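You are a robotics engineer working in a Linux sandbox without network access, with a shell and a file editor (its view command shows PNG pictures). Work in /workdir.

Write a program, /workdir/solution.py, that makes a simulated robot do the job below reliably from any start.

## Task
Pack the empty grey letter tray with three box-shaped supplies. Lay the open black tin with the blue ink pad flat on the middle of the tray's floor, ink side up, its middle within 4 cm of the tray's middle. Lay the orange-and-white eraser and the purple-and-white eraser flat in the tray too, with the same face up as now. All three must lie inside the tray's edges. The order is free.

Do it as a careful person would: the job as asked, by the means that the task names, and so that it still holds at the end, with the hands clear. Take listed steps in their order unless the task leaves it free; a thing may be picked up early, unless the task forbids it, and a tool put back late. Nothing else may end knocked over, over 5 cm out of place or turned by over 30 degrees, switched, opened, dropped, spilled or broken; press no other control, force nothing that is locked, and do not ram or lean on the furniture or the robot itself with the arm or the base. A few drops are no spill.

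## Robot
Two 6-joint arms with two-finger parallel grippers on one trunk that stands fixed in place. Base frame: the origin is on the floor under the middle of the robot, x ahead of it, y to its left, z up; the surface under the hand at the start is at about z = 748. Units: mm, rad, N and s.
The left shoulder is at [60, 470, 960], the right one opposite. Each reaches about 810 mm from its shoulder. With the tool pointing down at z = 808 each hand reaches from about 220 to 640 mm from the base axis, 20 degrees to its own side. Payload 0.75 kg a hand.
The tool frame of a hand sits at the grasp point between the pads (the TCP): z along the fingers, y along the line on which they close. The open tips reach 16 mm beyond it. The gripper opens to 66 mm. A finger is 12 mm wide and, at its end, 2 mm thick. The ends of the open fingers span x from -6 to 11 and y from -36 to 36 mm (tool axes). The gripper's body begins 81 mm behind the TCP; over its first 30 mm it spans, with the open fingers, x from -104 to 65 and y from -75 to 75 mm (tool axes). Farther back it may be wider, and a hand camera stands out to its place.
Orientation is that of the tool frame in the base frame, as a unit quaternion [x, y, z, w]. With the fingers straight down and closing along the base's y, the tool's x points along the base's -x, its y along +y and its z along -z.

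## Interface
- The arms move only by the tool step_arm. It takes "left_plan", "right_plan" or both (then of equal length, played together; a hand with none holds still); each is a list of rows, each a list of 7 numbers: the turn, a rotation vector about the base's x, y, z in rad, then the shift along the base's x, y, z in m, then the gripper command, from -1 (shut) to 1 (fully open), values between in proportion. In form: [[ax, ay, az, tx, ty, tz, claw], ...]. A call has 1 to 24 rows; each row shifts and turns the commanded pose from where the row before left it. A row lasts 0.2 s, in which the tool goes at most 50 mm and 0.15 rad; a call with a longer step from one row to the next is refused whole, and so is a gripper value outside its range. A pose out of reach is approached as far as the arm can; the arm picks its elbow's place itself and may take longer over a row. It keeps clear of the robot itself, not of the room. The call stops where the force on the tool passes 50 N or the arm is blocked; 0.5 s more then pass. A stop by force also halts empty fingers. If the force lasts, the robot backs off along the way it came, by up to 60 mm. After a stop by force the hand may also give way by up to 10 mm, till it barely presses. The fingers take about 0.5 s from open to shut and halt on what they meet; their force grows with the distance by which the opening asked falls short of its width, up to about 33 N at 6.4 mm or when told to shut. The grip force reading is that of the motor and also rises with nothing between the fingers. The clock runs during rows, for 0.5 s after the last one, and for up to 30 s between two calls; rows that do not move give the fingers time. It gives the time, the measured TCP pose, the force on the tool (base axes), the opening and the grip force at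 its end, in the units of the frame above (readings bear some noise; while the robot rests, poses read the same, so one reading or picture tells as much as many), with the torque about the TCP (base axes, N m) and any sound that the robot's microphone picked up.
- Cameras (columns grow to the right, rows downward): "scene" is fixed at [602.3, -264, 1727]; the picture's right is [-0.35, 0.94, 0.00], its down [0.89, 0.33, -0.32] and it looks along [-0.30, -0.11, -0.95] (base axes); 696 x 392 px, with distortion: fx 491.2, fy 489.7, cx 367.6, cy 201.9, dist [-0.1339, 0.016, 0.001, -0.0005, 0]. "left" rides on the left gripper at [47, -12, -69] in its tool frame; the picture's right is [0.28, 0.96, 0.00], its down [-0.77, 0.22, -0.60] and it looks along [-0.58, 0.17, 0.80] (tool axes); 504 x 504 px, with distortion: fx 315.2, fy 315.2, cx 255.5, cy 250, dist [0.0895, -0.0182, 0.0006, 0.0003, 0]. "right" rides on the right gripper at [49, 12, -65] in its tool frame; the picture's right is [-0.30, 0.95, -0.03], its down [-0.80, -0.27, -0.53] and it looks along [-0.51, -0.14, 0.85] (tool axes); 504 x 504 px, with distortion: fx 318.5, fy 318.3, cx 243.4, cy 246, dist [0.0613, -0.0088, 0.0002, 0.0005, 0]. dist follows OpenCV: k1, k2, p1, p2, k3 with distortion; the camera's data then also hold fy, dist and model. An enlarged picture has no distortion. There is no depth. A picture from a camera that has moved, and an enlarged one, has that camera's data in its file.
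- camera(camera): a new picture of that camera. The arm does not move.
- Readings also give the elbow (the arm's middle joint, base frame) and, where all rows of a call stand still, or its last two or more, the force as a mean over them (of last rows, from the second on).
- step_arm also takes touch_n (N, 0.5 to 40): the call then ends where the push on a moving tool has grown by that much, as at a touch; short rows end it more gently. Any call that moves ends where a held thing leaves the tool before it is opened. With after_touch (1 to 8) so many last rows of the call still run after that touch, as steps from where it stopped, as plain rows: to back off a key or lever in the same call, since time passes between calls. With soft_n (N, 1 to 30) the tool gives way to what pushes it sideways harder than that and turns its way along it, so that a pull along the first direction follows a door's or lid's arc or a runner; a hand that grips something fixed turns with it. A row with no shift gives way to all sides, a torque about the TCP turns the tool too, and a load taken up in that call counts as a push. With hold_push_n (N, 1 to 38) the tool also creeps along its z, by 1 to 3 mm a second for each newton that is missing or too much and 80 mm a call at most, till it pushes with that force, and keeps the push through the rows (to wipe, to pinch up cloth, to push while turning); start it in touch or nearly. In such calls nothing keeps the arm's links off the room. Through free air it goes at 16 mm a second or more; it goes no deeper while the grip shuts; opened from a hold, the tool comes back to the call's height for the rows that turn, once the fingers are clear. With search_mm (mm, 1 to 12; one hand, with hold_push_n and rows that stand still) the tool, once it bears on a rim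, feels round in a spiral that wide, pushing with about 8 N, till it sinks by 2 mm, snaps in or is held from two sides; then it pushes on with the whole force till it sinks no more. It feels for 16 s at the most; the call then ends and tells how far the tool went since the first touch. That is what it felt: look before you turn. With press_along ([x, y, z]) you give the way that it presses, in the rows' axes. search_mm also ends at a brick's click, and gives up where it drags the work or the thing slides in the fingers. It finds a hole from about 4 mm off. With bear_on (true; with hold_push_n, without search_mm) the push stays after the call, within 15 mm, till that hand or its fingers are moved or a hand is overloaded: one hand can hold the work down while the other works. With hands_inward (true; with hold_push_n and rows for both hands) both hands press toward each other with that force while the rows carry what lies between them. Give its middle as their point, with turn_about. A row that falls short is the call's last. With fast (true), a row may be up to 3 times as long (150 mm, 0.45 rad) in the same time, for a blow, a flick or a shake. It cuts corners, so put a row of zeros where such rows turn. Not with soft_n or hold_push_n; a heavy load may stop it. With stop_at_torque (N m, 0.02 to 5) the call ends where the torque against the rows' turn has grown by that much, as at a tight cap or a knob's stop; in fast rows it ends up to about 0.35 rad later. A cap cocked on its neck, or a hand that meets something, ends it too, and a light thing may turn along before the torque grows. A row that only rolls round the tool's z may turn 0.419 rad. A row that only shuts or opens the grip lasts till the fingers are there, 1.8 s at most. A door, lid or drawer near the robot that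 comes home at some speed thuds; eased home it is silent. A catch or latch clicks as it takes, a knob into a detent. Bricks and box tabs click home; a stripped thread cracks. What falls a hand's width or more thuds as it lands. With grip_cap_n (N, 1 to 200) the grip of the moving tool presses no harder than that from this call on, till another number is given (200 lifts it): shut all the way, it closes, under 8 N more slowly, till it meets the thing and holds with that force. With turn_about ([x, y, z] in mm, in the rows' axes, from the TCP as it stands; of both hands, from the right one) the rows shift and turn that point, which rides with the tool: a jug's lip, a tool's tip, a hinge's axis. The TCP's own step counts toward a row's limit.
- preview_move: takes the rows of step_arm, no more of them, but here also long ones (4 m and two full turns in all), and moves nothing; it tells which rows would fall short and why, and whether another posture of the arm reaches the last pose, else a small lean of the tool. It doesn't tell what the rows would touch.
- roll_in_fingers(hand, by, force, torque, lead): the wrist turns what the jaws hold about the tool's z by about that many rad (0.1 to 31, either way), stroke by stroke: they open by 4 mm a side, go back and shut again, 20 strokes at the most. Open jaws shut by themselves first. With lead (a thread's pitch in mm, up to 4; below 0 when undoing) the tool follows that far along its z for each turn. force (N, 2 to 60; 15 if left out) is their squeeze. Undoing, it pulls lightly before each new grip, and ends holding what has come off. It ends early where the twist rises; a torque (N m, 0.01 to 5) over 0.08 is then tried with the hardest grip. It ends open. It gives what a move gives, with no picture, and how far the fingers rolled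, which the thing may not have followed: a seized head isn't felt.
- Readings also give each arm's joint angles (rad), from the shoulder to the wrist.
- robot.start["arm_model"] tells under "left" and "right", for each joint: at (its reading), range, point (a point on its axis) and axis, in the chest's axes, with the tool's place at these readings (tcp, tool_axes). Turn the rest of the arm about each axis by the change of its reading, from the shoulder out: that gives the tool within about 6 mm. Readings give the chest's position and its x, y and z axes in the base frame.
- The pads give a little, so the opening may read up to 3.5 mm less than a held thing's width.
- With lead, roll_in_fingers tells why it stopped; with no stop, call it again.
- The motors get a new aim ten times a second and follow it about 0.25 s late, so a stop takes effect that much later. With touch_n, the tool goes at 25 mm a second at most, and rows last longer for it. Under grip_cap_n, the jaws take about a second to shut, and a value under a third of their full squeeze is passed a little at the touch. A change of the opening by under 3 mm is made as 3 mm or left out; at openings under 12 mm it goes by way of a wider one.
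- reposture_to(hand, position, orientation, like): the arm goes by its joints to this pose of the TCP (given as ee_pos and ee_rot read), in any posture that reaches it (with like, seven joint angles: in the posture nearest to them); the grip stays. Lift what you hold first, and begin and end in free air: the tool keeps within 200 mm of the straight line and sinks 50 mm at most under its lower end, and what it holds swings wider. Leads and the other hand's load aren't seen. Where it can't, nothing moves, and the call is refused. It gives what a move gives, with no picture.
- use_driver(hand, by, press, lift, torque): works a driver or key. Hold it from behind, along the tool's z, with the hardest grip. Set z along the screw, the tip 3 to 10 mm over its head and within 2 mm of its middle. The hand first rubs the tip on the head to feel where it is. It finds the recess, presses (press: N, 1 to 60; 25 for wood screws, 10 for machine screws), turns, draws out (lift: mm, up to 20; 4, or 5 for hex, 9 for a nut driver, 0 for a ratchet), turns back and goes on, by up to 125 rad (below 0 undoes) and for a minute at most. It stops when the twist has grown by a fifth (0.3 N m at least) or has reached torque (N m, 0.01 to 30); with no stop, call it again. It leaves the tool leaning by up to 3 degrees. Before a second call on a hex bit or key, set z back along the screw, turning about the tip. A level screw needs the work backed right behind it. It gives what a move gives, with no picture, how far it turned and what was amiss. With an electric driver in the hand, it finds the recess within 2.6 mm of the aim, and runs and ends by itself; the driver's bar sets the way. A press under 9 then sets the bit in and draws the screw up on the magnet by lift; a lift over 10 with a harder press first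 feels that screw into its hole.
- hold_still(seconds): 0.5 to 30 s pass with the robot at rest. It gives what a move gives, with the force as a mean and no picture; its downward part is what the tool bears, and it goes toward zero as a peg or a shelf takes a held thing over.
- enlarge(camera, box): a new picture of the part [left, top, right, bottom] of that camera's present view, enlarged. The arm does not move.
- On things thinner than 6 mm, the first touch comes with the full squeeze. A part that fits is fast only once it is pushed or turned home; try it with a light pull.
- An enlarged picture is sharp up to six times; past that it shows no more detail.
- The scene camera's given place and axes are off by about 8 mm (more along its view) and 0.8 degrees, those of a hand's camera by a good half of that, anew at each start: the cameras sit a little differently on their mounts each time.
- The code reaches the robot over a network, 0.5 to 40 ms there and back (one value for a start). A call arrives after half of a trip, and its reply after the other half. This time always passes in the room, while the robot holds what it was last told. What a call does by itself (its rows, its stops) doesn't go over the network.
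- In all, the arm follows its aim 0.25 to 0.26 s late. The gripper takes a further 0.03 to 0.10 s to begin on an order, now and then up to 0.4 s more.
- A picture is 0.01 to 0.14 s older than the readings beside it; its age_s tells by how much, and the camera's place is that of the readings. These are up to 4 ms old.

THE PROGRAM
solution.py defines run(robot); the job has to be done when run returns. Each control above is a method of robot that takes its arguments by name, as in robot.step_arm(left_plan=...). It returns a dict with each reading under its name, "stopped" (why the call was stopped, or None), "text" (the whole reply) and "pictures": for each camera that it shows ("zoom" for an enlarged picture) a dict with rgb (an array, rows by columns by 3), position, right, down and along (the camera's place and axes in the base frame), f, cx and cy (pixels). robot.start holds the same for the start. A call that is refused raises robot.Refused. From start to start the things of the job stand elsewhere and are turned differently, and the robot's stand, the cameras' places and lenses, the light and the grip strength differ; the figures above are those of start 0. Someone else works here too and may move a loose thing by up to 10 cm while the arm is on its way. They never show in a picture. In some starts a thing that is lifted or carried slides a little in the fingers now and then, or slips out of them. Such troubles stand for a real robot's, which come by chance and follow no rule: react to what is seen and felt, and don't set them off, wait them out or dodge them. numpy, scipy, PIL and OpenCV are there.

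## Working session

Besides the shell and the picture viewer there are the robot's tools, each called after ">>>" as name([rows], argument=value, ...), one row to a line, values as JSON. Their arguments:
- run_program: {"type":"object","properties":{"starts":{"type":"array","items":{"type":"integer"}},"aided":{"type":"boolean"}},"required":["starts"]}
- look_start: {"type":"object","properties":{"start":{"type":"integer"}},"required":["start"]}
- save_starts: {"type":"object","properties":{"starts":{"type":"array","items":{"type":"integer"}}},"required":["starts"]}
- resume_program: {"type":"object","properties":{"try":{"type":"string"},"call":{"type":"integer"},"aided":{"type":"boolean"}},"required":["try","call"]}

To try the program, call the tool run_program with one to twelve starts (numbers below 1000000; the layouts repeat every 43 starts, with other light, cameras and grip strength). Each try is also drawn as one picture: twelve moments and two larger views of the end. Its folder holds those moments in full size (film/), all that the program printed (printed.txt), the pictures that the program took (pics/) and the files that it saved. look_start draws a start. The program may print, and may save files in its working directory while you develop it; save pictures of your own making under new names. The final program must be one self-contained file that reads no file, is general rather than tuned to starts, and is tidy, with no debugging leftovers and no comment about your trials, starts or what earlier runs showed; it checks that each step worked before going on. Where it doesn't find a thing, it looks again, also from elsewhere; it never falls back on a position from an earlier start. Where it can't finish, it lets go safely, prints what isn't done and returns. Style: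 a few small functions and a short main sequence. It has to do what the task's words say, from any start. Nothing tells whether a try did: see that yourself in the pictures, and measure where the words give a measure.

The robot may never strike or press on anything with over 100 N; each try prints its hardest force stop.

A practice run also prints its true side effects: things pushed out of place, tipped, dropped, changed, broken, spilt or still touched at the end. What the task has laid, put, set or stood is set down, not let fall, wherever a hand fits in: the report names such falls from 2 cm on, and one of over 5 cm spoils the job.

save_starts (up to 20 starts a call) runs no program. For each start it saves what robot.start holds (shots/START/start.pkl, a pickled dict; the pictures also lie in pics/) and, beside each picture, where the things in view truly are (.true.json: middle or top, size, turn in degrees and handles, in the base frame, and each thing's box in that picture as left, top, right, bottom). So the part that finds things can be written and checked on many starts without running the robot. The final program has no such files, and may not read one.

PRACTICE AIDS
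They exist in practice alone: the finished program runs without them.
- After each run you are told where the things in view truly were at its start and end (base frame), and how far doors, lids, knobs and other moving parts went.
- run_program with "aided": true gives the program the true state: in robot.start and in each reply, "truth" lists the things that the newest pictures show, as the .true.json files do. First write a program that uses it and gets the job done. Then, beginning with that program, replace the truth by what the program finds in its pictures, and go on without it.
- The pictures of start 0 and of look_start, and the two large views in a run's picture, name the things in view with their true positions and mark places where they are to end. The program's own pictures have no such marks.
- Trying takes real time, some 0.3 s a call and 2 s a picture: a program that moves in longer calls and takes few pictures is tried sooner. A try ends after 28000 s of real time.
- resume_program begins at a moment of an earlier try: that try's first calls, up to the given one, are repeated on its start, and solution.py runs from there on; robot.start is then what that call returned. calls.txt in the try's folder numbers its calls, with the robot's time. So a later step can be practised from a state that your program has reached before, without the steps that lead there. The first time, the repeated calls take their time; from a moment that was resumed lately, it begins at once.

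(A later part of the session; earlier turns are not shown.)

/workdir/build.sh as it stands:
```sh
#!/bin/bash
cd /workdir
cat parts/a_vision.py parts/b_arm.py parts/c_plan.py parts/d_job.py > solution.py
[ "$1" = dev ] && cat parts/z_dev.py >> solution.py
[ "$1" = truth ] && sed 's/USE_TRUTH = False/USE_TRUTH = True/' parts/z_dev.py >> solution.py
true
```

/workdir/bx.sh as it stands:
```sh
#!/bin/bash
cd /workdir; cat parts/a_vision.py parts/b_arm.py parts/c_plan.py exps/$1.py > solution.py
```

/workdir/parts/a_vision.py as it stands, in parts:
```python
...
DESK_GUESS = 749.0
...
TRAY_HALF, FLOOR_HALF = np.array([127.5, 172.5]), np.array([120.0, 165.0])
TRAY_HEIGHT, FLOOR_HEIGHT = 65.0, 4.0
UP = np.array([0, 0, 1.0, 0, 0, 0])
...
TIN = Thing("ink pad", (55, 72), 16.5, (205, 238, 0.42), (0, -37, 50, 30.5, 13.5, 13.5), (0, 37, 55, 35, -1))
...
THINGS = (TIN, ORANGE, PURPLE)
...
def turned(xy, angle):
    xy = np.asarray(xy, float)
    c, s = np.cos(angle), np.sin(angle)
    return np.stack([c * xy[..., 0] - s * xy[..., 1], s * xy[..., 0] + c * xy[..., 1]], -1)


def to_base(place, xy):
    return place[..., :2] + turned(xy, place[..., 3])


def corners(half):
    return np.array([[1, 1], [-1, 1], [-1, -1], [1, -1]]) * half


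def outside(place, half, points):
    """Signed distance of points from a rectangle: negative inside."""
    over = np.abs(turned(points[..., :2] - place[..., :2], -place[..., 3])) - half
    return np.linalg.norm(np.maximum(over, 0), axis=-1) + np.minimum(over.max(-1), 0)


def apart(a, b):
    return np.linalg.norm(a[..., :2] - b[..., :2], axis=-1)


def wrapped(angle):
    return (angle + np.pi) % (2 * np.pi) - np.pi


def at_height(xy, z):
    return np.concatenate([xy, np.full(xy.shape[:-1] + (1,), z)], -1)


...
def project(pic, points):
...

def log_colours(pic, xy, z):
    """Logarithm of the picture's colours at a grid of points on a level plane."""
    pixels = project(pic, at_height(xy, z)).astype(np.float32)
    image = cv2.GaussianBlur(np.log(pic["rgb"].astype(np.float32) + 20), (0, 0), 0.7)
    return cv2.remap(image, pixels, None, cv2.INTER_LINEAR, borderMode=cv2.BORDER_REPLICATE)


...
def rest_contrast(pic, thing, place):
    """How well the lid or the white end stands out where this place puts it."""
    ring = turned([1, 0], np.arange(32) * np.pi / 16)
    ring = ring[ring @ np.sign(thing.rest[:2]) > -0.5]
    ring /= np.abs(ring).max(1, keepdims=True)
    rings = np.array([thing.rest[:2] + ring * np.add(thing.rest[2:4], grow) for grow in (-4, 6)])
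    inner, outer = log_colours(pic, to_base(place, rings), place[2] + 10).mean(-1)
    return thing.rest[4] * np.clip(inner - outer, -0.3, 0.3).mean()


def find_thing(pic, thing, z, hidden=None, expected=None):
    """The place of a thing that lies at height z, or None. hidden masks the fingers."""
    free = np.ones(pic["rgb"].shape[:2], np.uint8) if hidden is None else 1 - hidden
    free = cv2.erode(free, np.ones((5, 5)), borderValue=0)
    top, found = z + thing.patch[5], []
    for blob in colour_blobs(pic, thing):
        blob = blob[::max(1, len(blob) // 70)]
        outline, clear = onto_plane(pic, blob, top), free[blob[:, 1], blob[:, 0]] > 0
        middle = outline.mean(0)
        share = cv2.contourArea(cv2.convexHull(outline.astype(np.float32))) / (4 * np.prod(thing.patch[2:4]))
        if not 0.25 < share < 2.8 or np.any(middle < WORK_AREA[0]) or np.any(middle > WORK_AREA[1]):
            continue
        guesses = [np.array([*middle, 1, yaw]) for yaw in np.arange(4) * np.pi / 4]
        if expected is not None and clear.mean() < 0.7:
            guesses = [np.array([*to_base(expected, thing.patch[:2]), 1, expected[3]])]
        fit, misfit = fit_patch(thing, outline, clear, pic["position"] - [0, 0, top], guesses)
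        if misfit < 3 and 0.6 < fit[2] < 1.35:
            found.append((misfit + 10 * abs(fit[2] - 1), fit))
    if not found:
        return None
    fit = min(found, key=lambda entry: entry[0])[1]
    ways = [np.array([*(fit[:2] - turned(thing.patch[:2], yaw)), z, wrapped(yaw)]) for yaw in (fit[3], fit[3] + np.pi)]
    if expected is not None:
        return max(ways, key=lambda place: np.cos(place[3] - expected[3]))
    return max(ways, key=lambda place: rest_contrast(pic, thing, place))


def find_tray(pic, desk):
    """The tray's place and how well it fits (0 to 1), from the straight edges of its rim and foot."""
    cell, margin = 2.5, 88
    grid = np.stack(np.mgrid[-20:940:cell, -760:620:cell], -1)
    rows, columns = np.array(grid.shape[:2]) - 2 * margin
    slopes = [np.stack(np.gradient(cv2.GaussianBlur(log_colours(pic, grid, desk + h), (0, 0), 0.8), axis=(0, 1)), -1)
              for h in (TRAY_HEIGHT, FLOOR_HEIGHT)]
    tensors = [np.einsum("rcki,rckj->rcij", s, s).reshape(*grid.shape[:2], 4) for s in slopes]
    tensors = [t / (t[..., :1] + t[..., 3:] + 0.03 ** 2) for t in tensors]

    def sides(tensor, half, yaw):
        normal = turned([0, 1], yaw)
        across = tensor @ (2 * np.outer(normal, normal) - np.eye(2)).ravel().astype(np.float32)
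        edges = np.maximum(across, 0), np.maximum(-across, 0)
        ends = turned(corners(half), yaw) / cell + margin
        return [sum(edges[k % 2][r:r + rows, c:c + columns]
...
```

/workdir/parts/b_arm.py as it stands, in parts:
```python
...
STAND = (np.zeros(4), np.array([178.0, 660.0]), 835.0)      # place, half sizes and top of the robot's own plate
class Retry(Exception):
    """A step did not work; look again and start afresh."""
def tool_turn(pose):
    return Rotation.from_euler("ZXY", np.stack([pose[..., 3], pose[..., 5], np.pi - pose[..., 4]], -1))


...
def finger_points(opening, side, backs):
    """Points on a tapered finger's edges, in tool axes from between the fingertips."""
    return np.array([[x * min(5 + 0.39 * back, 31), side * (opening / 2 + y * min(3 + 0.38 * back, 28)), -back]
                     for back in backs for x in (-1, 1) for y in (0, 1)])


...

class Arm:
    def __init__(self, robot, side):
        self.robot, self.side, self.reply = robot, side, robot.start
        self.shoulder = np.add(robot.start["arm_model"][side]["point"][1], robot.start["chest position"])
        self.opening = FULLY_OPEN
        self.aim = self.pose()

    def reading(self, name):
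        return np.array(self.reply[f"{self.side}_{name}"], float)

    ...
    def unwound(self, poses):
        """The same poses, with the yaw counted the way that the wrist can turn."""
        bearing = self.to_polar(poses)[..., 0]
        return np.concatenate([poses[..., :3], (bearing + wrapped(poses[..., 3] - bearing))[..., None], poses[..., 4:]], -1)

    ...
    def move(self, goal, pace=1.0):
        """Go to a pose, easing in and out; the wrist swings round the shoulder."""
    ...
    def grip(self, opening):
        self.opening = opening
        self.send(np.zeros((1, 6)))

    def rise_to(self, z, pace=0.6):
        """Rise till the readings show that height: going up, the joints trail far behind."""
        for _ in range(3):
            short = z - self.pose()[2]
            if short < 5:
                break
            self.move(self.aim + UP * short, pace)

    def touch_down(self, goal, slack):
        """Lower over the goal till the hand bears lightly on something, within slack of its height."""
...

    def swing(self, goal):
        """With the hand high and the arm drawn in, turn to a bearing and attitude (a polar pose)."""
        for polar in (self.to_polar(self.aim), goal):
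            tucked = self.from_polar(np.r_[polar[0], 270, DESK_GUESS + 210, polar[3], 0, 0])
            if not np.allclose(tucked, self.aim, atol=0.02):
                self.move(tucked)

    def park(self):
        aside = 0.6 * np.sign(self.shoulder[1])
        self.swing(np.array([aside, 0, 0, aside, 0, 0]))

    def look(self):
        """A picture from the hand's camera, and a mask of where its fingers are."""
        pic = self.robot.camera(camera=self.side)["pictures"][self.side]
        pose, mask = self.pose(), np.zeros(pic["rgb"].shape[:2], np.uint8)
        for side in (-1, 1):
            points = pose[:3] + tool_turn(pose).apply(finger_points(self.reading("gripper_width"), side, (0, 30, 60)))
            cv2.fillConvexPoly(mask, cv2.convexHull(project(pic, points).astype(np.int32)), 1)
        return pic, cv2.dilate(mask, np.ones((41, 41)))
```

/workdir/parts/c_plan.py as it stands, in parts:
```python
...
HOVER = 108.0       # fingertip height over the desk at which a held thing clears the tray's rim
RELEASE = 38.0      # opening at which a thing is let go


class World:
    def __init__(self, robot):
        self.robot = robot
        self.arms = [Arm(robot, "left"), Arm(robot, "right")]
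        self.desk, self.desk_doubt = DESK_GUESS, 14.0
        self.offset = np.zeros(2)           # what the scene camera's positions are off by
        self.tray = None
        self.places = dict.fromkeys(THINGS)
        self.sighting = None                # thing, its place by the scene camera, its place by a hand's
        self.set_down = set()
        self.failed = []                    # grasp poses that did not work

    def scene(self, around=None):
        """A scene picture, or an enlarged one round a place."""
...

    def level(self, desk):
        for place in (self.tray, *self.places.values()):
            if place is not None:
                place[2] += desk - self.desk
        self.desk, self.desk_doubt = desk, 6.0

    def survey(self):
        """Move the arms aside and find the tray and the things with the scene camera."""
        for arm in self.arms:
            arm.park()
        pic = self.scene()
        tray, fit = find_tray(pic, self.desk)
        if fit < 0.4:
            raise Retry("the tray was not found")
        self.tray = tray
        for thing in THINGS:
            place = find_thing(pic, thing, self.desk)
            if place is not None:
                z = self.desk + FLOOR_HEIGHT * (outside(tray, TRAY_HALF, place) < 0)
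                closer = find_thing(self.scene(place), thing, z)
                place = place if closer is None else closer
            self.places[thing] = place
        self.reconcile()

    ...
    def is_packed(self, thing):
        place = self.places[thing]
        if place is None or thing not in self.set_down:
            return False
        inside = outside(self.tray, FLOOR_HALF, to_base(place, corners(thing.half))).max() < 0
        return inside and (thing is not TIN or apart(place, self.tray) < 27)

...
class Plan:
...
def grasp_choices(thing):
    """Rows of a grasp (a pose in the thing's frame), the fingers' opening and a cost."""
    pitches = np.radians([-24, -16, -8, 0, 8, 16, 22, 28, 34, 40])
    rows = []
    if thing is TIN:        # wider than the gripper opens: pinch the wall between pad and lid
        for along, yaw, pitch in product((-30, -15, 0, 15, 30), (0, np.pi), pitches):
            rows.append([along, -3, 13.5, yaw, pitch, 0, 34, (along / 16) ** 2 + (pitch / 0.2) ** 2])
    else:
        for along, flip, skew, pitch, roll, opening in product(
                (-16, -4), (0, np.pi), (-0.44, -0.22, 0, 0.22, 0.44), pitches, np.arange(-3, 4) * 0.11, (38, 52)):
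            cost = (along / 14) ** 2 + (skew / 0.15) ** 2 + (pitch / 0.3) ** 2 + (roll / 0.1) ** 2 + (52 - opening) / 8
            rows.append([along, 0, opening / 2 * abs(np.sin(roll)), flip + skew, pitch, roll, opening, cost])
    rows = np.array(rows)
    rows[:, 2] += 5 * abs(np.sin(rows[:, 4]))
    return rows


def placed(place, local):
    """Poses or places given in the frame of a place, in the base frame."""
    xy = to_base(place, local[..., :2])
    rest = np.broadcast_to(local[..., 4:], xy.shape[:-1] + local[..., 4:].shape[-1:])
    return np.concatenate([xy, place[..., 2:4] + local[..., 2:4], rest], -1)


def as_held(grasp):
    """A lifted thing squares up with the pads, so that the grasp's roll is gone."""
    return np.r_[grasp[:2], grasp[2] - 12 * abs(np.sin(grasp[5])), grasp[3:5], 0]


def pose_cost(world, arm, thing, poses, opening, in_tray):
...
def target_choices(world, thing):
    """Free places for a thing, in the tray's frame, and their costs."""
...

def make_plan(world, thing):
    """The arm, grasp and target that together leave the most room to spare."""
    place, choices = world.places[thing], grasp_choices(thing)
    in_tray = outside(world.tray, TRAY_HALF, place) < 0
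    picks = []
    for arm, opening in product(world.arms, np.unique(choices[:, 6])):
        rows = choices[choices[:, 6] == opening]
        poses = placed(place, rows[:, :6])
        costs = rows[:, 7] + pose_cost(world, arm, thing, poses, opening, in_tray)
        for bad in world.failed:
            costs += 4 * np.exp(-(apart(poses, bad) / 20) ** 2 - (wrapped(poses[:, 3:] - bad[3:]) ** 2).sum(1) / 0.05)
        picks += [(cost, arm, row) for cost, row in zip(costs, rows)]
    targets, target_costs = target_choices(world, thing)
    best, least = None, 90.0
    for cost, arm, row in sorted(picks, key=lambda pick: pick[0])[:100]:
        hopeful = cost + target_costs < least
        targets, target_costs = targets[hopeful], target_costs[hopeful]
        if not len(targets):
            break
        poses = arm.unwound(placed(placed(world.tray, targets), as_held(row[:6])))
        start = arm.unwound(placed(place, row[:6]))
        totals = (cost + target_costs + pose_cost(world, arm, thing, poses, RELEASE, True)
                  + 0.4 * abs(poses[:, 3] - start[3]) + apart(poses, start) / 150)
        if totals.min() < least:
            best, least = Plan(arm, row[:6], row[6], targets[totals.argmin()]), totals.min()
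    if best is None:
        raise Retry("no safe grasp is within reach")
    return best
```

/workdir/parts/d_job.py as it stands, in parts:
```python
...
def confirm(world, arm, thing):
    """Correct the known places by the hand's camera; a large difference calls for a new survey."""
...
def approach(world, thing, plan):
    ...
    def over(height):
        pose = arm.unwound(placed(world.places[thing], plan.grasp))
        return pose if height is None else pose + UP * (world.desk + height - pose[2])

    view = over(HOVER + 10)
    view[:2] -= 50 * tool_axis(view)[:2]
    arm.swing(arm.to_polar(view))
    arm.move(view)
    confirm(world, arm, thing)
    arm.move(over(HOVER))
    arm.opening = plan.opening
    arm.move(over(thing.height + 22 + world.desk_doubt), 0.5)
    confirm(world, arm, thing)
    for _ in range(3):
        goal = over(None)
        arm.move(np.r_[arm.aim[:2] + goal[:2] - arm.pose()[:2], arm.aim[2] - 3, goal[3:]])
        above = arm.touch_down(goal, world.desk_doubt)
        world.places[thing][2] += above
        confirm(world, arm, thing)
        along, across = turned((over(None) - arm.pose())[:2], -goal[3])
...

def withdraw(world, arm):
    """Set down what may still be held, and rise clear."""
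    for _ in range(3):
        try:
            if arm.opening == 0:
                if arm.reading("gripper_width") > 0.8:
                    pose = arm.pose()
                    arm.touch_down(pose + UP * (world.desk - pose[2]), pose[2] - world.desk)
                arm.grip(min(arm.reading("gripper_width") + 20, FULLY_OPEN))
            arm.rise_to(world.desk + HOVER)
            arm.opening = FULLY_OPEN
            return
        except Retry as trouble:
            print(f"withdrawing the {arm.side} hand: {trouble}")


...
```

```bash
cd /workdir && python - <<'EOF'
import re
def sub(f,a,b):
    s=open(f).read(); assert s.count(a)==1,(f,a,s.count(a)); open(f,'w').write(s.replace(a,b))
A,B,C,D='parts/a_vision.py','parts/b_arm.py','parts/c_plan.py','parts/d_job.py'
sub(A,'''def log_colours(pic, xy, z):
    """Logarithm of the picture's colours at a grid of points on a level plane."""
    pixels = project(pic, at_height(xy, z)).astype(np.float32)
''','''def unturned(pic, turn, origin):
    """The same picture, with the camera's data given in a turned frame with that origin."""
    axes = {name: turn.apply(pic[name], inverse=True) for name in ("right", "down", "along")}
    return {**pic, **axes, "position": turn.apply(pic["position"] - origin, inverse=True)}


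def log_colours(pic, points):
    """Logarithm of the picture's colours at a grid of points."""
    pixels = project(pic, points).astype(np.float32)
''')
sub(A,'log_colours(pic, to_base(place, rings), place[2] + 10)','log_colours(pic, at_height(to_base(place, rings), place[2] + 10))')
sub(A,'''    slopes = [np.stack(np.gradient(cv2.GaussianBlur(log_colours(pic, grid, desk + h), (0, 0), 0.8), axis=(0, 1)), -1)
              for h in (TRAY_HEIGHT, FLOOR_HEIGHT)]
''','''    planes = [log_colours(pic, at_height(grid, desk + height)) for height in (TRAY_HEIGHT, FLOOR_HEIGHT)]
    slopes = [np.stack(np.gradient(cv2.GaussianBlur(plane, (0, 0), 0.8), axis=(0, 1)), -1) for plane in planes]
''')
sub(B,'''class Arm:
''','''def mount_error(pic, opening):
    """How far a hand's camera sits from its given place, by where it shows the dark fingertips,
    and their contrast. All in tool axes."""
    edges, outwards = [], []
    for side in (-1, 1):
        tip = np.array([[x * wide, side * (opening / 2 + y * thick), -back]
                        for back, wide, thick in ((0, 4.7, 1.4), (18, 8.3, 9.7)) for x in (-1, 1) for y in (0, 1)])
        hull = tip[cv2.convexHull(project(pic, tip).astype(np.float32), returnPoints=False)[:, 0]]
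        for a, b in zip(hull, np.roll(hull, -1, 0)):
            if max(a[2], b[2]) == 0:
                normal = np.cross(b - a, a - pic["position"])
                edges += [*np.linspace(a, b, int(np.linalg.norm(b - a) / 2) + 1)]
                outwards += [normal / np.linalg.norm(normal)] * (len(edges) - len(outwards))
    error = np.zeros(3)
    for step in (1.2, 0.3):
        errors = error + step * np.array(list(product(range(-10, 11), repeat=3)))
        inner, outer = (log_colours(pic, edges + way * (step + 0.2) * np.array(outwards) - errors[:, None]).mean(-1)
                        for way in (-1, 1))
        contrast = np.clip(outer - inner, -0.1, 0.4).mean(1)
        error = errors[contrast.argmax()]
    return error, contrast.max()


class Arm:
''')
sub(B,'''        self.aim = self.pose()

    def reading''','''        self.aim = self.pose()
        self.mount = (np.zeros(3), 0.22)    # the best mount_error so far

    def reading''')
s=open(B).read(); i=s.index('    def look(self):')
open(B,'w').write(s[:i]+'''    def look(self):
        """A picture from the hand's camera, its place corrected, and a mask of where the fingers are."""
        pic = self.robot.camera(camera=self.side)["pictures"][self.side]
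        pose, opening = self.pose(), self.reading("gripper_width")
        in_tool = unturned(pic, tool_turn(pose), pose[:3])
        self.mount = max(self.mount, mount_error(in_tool, opening), key=lambda mount: mount[1])
        mask = np.zeros(pic["rgb"].shape[:2], np.uint8)
        for side in (-1, 1):
            pixels = project(in_tool, finger_points(opening, side, (0, 30, 60)) - self.mount[0])
            cv2.fillConvexPoly(mask, cv2.convexHull(pixels.astype(np.int32)), 1)
        position = pic["position"] + tool_turn(pose).apply(self.mount[0])
        return {**pic, "position": position}, cv2.dilate(mask, np.ones((25, 25)))
''')
EOF
cat > tm.py <<'EOF'
import pickle,sys,time,glob
exec(''.join(open(f'parts/{n}.py').read() for n in('a_vision','b_arm')))
np.set_printoptions(suppress=True,precision=1,linewidth=200)
class R: pass
O=pickle.load(open('/tmp/offs.pkl','rb'));E=[]
for s in range(20):
    r=R();r.start=pickle.load(open(f'shots/{s}/start.pkl','rb'));o=''
    for h in('left','right'):
        a=Arm(r,h);q=a.pose();t=time.time();e,c=mount_error(unturned(r.start['pictures'][h],tool_turn(q),q[:3]),66)
        o+=f"{s} {h} {e} {c:.2f} diff {e-O[s,h] if (s,h) in O else ''} {time.time()-t:.1f}s".ljust(75)
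    print(o)
EOF
python tm.py
```

```text
0 left [ 1.5 -4.2  0.3] 0.37 diff  0.2s                                    0 right [-4.2 -4.2  3.9] 0.40 diff [-4.1  0.1 -0.1] 0.1s                   
1 left [-2.1 -1.2  1.5] 0.40 diff [-3.5 -0.3 -0.3] 0.1s                    1 right [-8.4 -0.3 -0.9] 0.39 diff [-3.6  0.6 -1.3] 0.1s                   
2 left [-3.9  2.1 -1.5] 0.40 diff [-3.9 -0.1 -0.5] 0.1s                    2 right [-9.3 -2.1  9.6] 0.40 diff [-3.9  0.1 -0.6] 0.1s                   
3 left [-12.6  -2.4   1.2] 0.36 diff  0.1s                                 3 right [-1.8  3.3 -1.8] 0.38 diff [-3.8 -0.  -1.1] 0.1s                   
4 left [-6.  -0.3  0. ] 0.40 diff [-4.1 -0.1  0.2] 0.1s                    4 right [-5.1  3.3  3.9] 0.38 diff  0.1s                                   
5 left [ 0.6  0.6 -3.6] 0.40 diff [-3.8  0.  -0.9] 0.1s                    5 right [-2.1  1.5  4.2] 0.40 diff  0.1s                                   
6 left [-5.7 -0.3  2.1] 0.37 diff  0.1s                                    6 right [-2.4  8.7 -5.1] 0.40 diff [-4.   0.2 -0.6] 0.1s                   
7 left [-6.3  2.4  6.9] 0.39 diff [-4.1 -0.   0.7] 0.1s                    7 right [-2.7 -1.8  1.8] 0.38 diff [-3.9  0.2 -0.2] 0.1s                   
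8 left [-9.6  3.3  2.4] 0.40 diff [-3.8 -0.3 -0.6] 0.1s                    8 right [-2.1 -0.3  0.9] 0.39 diff [-3.8  0.  -0.7] 0.1s                   
9 left [ 0.   1.2 -2.4] 0.40 diff [-3.9 -0.1 -0.4] 0.1s                    9 right [-7.5 -2.7  5.7] 0.40 diff [-4.1  0.1  0.3] 0.1s                   
10 left [-2.1 -1.5 -1.8] 0.39 diff [-3.9 -0.5 -1.2] 0.1s                   10 right [ 0.   0.6 -4.8] 0.40 diff [-4.1  0.1 -0.1] 0.1s                  
11 left [-2.1 -2.7 -1.5] 0.40 diff [-3.9 -0.3 -0.9] 0.1s                   11 right [ 0.9  3.9 -3. ] 0.34 diff  0.1s                                  
12 left [-7.5  2.4  3.3] 0.40 diff [-4.1 -0.1 -0. ] 0.1s                   12 right [-1.2 -4.8 -1.5] 0.40 diff [-4.   0.1 -0.2] 0.1s                  
13 left [-3.  -1.2 -6. ] 0.38 diff [-3.6 -0.7 -1. ] 0.1s                   13 right [-6.3 -3.3  0.6] 0.40 diff [-4.   0.1 -0.1] 0.1s                  
14 left [-2.1  1.8 -2.4] 0.40 diff [-3.9 -0.1 -0.6] 0.1s                   14 right [-1.8 -0.3  2.7] 0.36 diff  0.1s                                  
15 left [-6.9  3.9 -4.2] 0.40 diff [-4.   0.   0.5] 0.1s                   15 right [-4.2 -7.2  9.6] 0.40 diff [-4.3 -0.   0.8] 0.1s                  
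16 left [-6.3  5.7  5.1] 0.40 diff [-4.1 -0.2 -0.1] 0.1s                   16 right [-1.2 -2.4 -1.5] 0.40 diff [-4.1  0.1  0.2] 0.1s                  
17 left [-2.4 -1.2  0.6] 0.39 diff [-4.  -0.6 -0.7] 0.2s                   17 right [-2.1 -6.3  0.6] 0.40 diff [-4.  -0.2 -0.1] 0.1s                  
18 left [-6.3 -4.2  4.8] 0.40 diff [-4.2 -0.3 -0.5] 0.1s                   18 right [ 0.  -0.9  1.5] 0.38 diff  0.1s                                  
19 left [-4.8 -3.   2.1] 0.40 diff [-3.6 -0.2 -0.6] 0.1s                   19 right [-5.1 -2.1  4.5] 0.40 diff [-4.1  0.2 -0. ] 0.1s                  
```

```bash
cd /workdir && cat > ed.py <<'EOF'
def sub(f,a,b):
    s=open(f).read(); assert s.count(a)==1,(f,a[:60],s.count(a)); open(f,'w').write(s.replace(a,b))
def cut(f,a,z,b):
    s=open(f).read(); assert s.count(a)==1,(f,a[:60],s.count(a)); i=s.index(a); j=len(s) if z is None else s.index(z,i+1); open(f,'w').write(s[:i]+b+s[j:])
A,B,C,D,Z=(f'/workdir/parts/{n}.py' for n in('a_vision','b_arm','c_plan','d_job','z_dev'))
EOF
python - <<'EOF'
from ed import *
cut(A,'    ways = [np.array([*(fit[:2]','def find_tray','''    if expected is not None:        # seen from close by, the patch's apparent size tells its distance
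        fit[:2] = pic["position"][:2] + (fit[:2] - pic["position"][:2]) / fit[2]
    ways = [np.array([*(fit[:2] - turned(thing.patch[:2], yaw)), z, wrapped(yaw)]) for yaw in (fit[3], fit[3] + np.pi)]
    if expected is not None:
        return max(ways, key=lambda place: np.cos(place[3] - expected[3]))
    return max(ways, key=lambda place: rest_contrast(pic, thing, place))


''')
sub(B,'''    def swing(self, goal):''','''    def ease_off(self, till=lambda: False):
        """Take the pressure off what the hand bears on, a little at a time."""
        resting = self.pose()[2]
        for _ in range(10):
            if till() or self.pose()[2] > resting + 1.2:
                break
            self.move(self.aim + UP * 3)

    def swing(self, goal):''')
sub(B,'''        self.swing(np.array([aside, 0, 0, aside, 0, 0]))
''','''        self.swing(np.array([aside, 0, 0, aside, 0, 0]))
        if np.linalg.norm((self.pose() - self.aim)[:3]) > 9:      # a stopped move leaves the aim uncertain
            self.aim = self.pose()
''')
sub(C,'''        self.desk, self.desk_doubt = DESK_GUESS, 14.0
''','''        self.desk, self.desk_felt = DESK_GUESS, False
''')
cut(C,'    def level(self, desk):','    def survey','''    def level(self, desk):
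        """The first thing that is taken from the desk tells its height."""
        if not self.desk_felt:
            self.desk, self.desk_felt, self.tray[2] = desk, True, desk

''')
cut(C,'    if thing is TIN:        # wider','    else:','''    if thing is TIN:        # wider than the gripper opens: pinch the rim of its lid, best near the hinge
        rims = [(x, y, np.pi / 2, (y - 28) / 8) for x in (-54, 54) for y in (28, 40, 52)] + [(0, 71, 0, 9)]
        for (x, y, yaw, cost), flip, pitch in product(rims, (0, np.pi), pitches):
            rows.append([x, y, 3, yaw + flip, pitch, 0, 40, cost + (pitch / 0.3) ** 2])
''')
cut(C,'def make_plan',None,'''def best_target(world, thing, arm, grasp, start, targets, costs):
    """The best target for a thing that is held so, and its cost."""
    poses = arm.unwound(placed(placed(world.tray, targets), as_held(grasp)))
    costs = costs + pose_cost(world, arm, thing, poses, RELEASE, True)
    costs += 0.4 * abs(poses[:, 3] - start[3]) + apart(poses, start) / 150
    return targets[costs.argmin()], costs.min()


def make_plan(world, thing):
    """The arm, grasp and target that together leave the most room to spare."""
    place, choices = world.places[thing], grasp_choices(thing)
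    in_tray = outside(world.tray, TRAY_HALF, place) < 0
    picks = []
    for arm, opening in product(world.arms, np.unique(choices[:, 6])):
        rows = choices[choices[:, 6] == opening]
        poses = arm.unwound(placed(place, rows[:, :6]))
        costs = rows[:, 7] + pose_cost(world, arm, thing, poses, opening, in_tray)
        for bad in world.failed:
            costs += 3 * np.exp(-(apart(poses, bad) / 25) ** 2 - (wrapped(poses[:, 3:] - bad[3:]) ** 2).sum(1) / 0.05)
        picks += [(cost, arm, row, pose) for cost, row, pose in zip(costs, rows, poses)]
    targets, target_costs = target_choices(world, thing)
    best, least = None, TOO_COSTLY
    for cost, arm, row, pose in sorted(picks, key=lambda pick: pick[0])[:100]:
        hopeful = cost + target_costs < least
        if not hopeful.any():
            break
        target, total = best_target(world, thing, arm, row[:6], pose, targets[hopeful], cost + target_costs[hopeful])
        if total < least:
            best, least = Plan(arm, row[:6], row[6], target), total
    if best is None:
        raise Retry("no safe grasp is within reach")
    return best
''')
sub(C,'''RELEASE = 38.0      # opening at which a thing is let go
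''','''RELEASE = 38.0      # opening at which a thing is let go
TOO_COSTLY = 90.0   # a plan of this cost leaves too little room
''')
cut(D,'    arm.move(over(thing.height + 22','def withdraw','''    arm.move(over(thing.height + 34), 0.5)
    confirm(world, arm, thing)
    world.failed.append(over(None))
    for _ in range(3):
        goal = over(None)
        arm.move(np.r_[arm.aim[:2] + goal[:2] - arm.pose()[:2], arm.aim[2] - 3, goal[3:]])
        world.places[thing][2] += arm.touch_down(goal, 14)
        confirm(world, arm, thing)
        along, across = turned((over(None) - arm.pose())[:2], -goal[3])
        if abs(along) < 9 and abs(across) < 8:
            return
        arm.rise_to(goal[2] + 40)
    raise Retry("the fingers did not come down round it")


def holds(arm, thing):
    least, most = (0.8, 4) if thing is TIN else (16, 30)
    return least < arm.reading("gripper_width") < most


def check_held(arm, thing):
    if not holds(arm, thing):
        raise Retry("it is not in the fingers")


def lift(world, thing, plan):
    """Shut the fingers and raise the thing above the tray's rim."""
    arm, place = plan.arm, world.places[thing]
    along = turned([1, 0], plan.grasp[3])
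    plan.grasp[:2] += along * (along @ (turned(arm.pose()[:2] - place[:2], -place[3]) - plan.grasp[:2]))
    world.set_down.discard(thing)
    arm.move(arm.aim + UP * 3)
    arm.grip(0)
    arm.ease_off(till=lambda: holds(arm, thing))
    check_held(arm, thing)
    world.failed.pop()
    world.level(place[2])
    under_stand = STAND[1][0] + 25 - to_base(place, corners(thing.half))[:, 0].min()
    if under_stand > 0:
        arm.ease_off()
        arm.move(arm.aim + [under_stand, 0, 0, 0, 0, 0], 0.3)
    arm.rise_to(world.desk + HOVER - 6)
    check_held(arm, thing)


def lay(world, thing, plan):
    """Carry the thing over its target, lower it till it rests and let go."""
    arm = plan.arm
    for _ in range(3):
        goal = arm.unwound(placed(placed(world.tray, plan.target), as_held(plan.grasp)))
        arm.move(goal + UP * (world.desk + HOVER - goal[2]), 0.8)
        check_held(arm, thing)
        tray, fit = find_tray(world.scene(), world.desk)
        if fit < 0.5 or apart(tray, world.tray) < 15:
            break
        world.tray = tray
        plan.target, cost = best_target(world, thing, arm, plan.grasp, goal, *target_choices(world, thing))
        if cost > TOO_COSTLY:
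            raise Retry("the tray was moved out of reach")
    arm.move(goal + UP * 32, 0.5)
    arm.move(arm.aim + np.r_[goal[:2] - arm.pose()[:2], -3, 0, 0, 0])
    arm.touch_down(goal, 10)
    check_held(arm, thing)
    arm.ease_off()
    arm.grip(RELEASE)
    world.set_down.add(thing)


''')
EOF
./build.sh dev && python tp.py | cut -c1-62
```

```text
 0 | r x54 s-90 p-8 r0 o40 t0,0 dy92 c0,0 0.1s | r x-4 s0 p0 r
 1 | r x-54 s-90 p0 r0 o40 t0,0 dy-66 c1,0 0.1s | r x-4 s0 p22
 2 | r x54 s-90 p8 r0 o40 t0,0 dy-12 c1,0 0.1s | r x-4 s0 p8 r
 3 | r x54 s-90 p8 r0 o40 t0,0 dy107 c0,1 0.1s | l x-4 s0 p-8 
 4 | l x-54 s-90 p34 r0 o40 t0,0 dy60 c1,1 0.9s | l x-4 s0 p0 
 5 | r x54 s-90 p0 r0 o40 t0,0 dy122 c0,3 0.1s | r x-4 s0 p-8 
 6 | r x54 s-90 p8 r0 o40 t0,0 dy-62 c1,0 0.1s | l x-4 s0 p16 
 7 | r x-54 s-90 p8 r0 o40 t0,0 dy99 c0,0 0.1s | r x-4 s0 p8 r
 8 | r x54 s-90 p22 r0 o40 t0,0 dy-169 c2,4 0.1s | r x-4 s0 p0
 9 | r x0 s0 p34 r0 o40 t0,10 dy132 c2,1 0.4s | l x-4 s0 p0 r0
10 | r x54 s-90 p8 r0 o40 t0,0 dy158 c1,3 0.1s | r x-4 s0 p0 r
11 | r x54 s-90 p0 r0 o40 t0,0 dy34 c0,0 0.1s | r x-4 s-13 p34
12 | r x-54 s-90 p34 r0 o40 t0,0 dy79 c8,2 0.1s | r x-4 s0 p22
13 | r x54 s-90 p16 r0 o40 t0,0 dy63 c0,0 0.1s | r x-4 s0 p0 r
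14 | r x-54 s-90 p16 r0 o40 t0,0 dy28 c0,0 0.1s | l x-4 s0 p0 
15 | r x54 s-90 p8 r0 o40 t0,0 dy65 c0,0 0.1s | l x-4 s0 p0 r0
16 | r x54 s-90 p0 r0 o40 t0,0 dy149 c0,0 0.1s | l x-4 s0 p0 r
17 | r x54 s-90 p0 r0 o40 t0,0 dy9 c0,0 0.1s | l x-4 s0 p-8 r0
18 | r x-54 s-90 p0 r0 o40 t0,0 dy-130 c0,2 0.1s | r x-4 s0 p-
19 | r x54 s-90 p22 r0 o40 t0,0 dy181 c1,1 0.2s | r x-16 s0 p1
```

```bash
cd /workdir && sed -i 's/\[(0, 71, 0, 9)\]/[(0, 71, 0, 25)]/' parts/c_plan.py && cat > tp.py <<'EOF'
import pickle,json,time,sys,os
from multiprocessing import Pool
exec(''.join(open(f'parts/{n}.py').read() for n in('a_vision','b_arm','c_plan','d_job')))
np.set_printoptions(suppress=True,precision=0)
class R: pass
def load(s):
    r=R();r.start=pickle.load(open(f'shots/{s}/start.pkl','rb'))
    T=[t for t in json.load(open(f'shots/{s}/pics/000_scene.true.json'))['things'] if 'centre' in t]
    w=World(r);pl=lambda t:np.array([*t['centre'][:2],t['foot_top_z'][0],np.radians(t['yaw'])])
    w.tray=pl(T[3]);w.desk=w.tray[2]
    for th,t in zip(THINGS,T): w.places[th]=pl(t)
    return w
def sim(w):
    o='';worst=0
    for th in THINGS:
      for k in range(4):
        if w.is_packed(th): break
        try: p=make_plan(w,th)
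        except Retry as e: o+=' | NONE';worst=99;break
        a=p.arm.unwound(placed(w.places[th],p.grasp));b=p.arm.unwound(placed(placed(w.tray,p.target),as_held(p.grasp)))
        ca=pose_cost(w,p.arm,th,a[None],p.opening,outside(w.tray,TRAY_HALF,w.places[th])<0)[0];cb=pose_cost(w,p.arm,th,b[None],RELEASE,True)[0]
        o+=f" | {th.name[0].upper()}{p.arm.side[0]} {p.grasp[0]:.0f},{p.grasp[1]:.0f} p{np.degrees(p.grasp[4]):.0f} r{np.degrees(p.grasp[5]):.0f} t{p.target[0]:.0f},{p.target[1]:.0f} dy{np.degrees(b[3]-a[3]):.0f} c{ca:.0f},{cb:.0f}"
        worst=max(worst,ca,cb)
        w.places[th]=placed(w.tray,p.target);w.set_down.add(th)
      else: o+=' LOOP';worst=98
    return worst,o
def one(s): return f'{s:2d}'+sim(load(s))[1]
if __name__=='__main__':
    for o in Pool(4).map(one,list(map(int,sys.argv[1:])) or sorted(map(int,os.listdir('shots')))): print(o)
EOF
nproc; python tp.py 4 8 9 10 12 19; ./build.sh dev
```

```text
2
 4 | Il -54,28 p34 r0 t0,0 dy60 c1,1 | Ol -4,0 p0 r-13 t-60,-105 dy-77 c2,4 | Pr -4,0 p28 r0 t30,-120 dy32 c0,17
 8 | Ir 54,28 p22 r0 t0,0 dy-169 c2,4 | Or -4,0 p0 r-19 t60,-105 dy-83 c8,3 | Pl -16,0 p0 r-6 t-45,-105 dy-1 c0,4
 9 | Ir 54,40 p-16 r0 t10,0 dy-138 c6,11 | Ol -4,0 p0 r0 t-45,-105 dy-17 c0,2 | Pr -4,0 p-16 r13 t60,-105 dy12 c4,7
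10 | Ir 54,28 p8 r0 t0,0 dy158 c1,3 | Or -4,0 p0 r0 t60,-105 dy7 c0,2 | Pl -16,0 p0 r-6 t-45,-105 dy23 c2,2
12 | Ir -54,28 p34 r0 t0,0 dy79 c8,2 | Or -4,0 p22 r13 t15,-105 dy81 c10,3 | Pl -4,0 p-8 r-13 t-60,-105 dy-1 c6,3
19 | Ir 54,28 p22 r0 t0,0 dy181 c1,1 | Or -16,0 p16 r0 t30,-105 dy-40 c1,6 | Pl -4,0 p0 r-13 t-60,-105 dy10 c3,2
```

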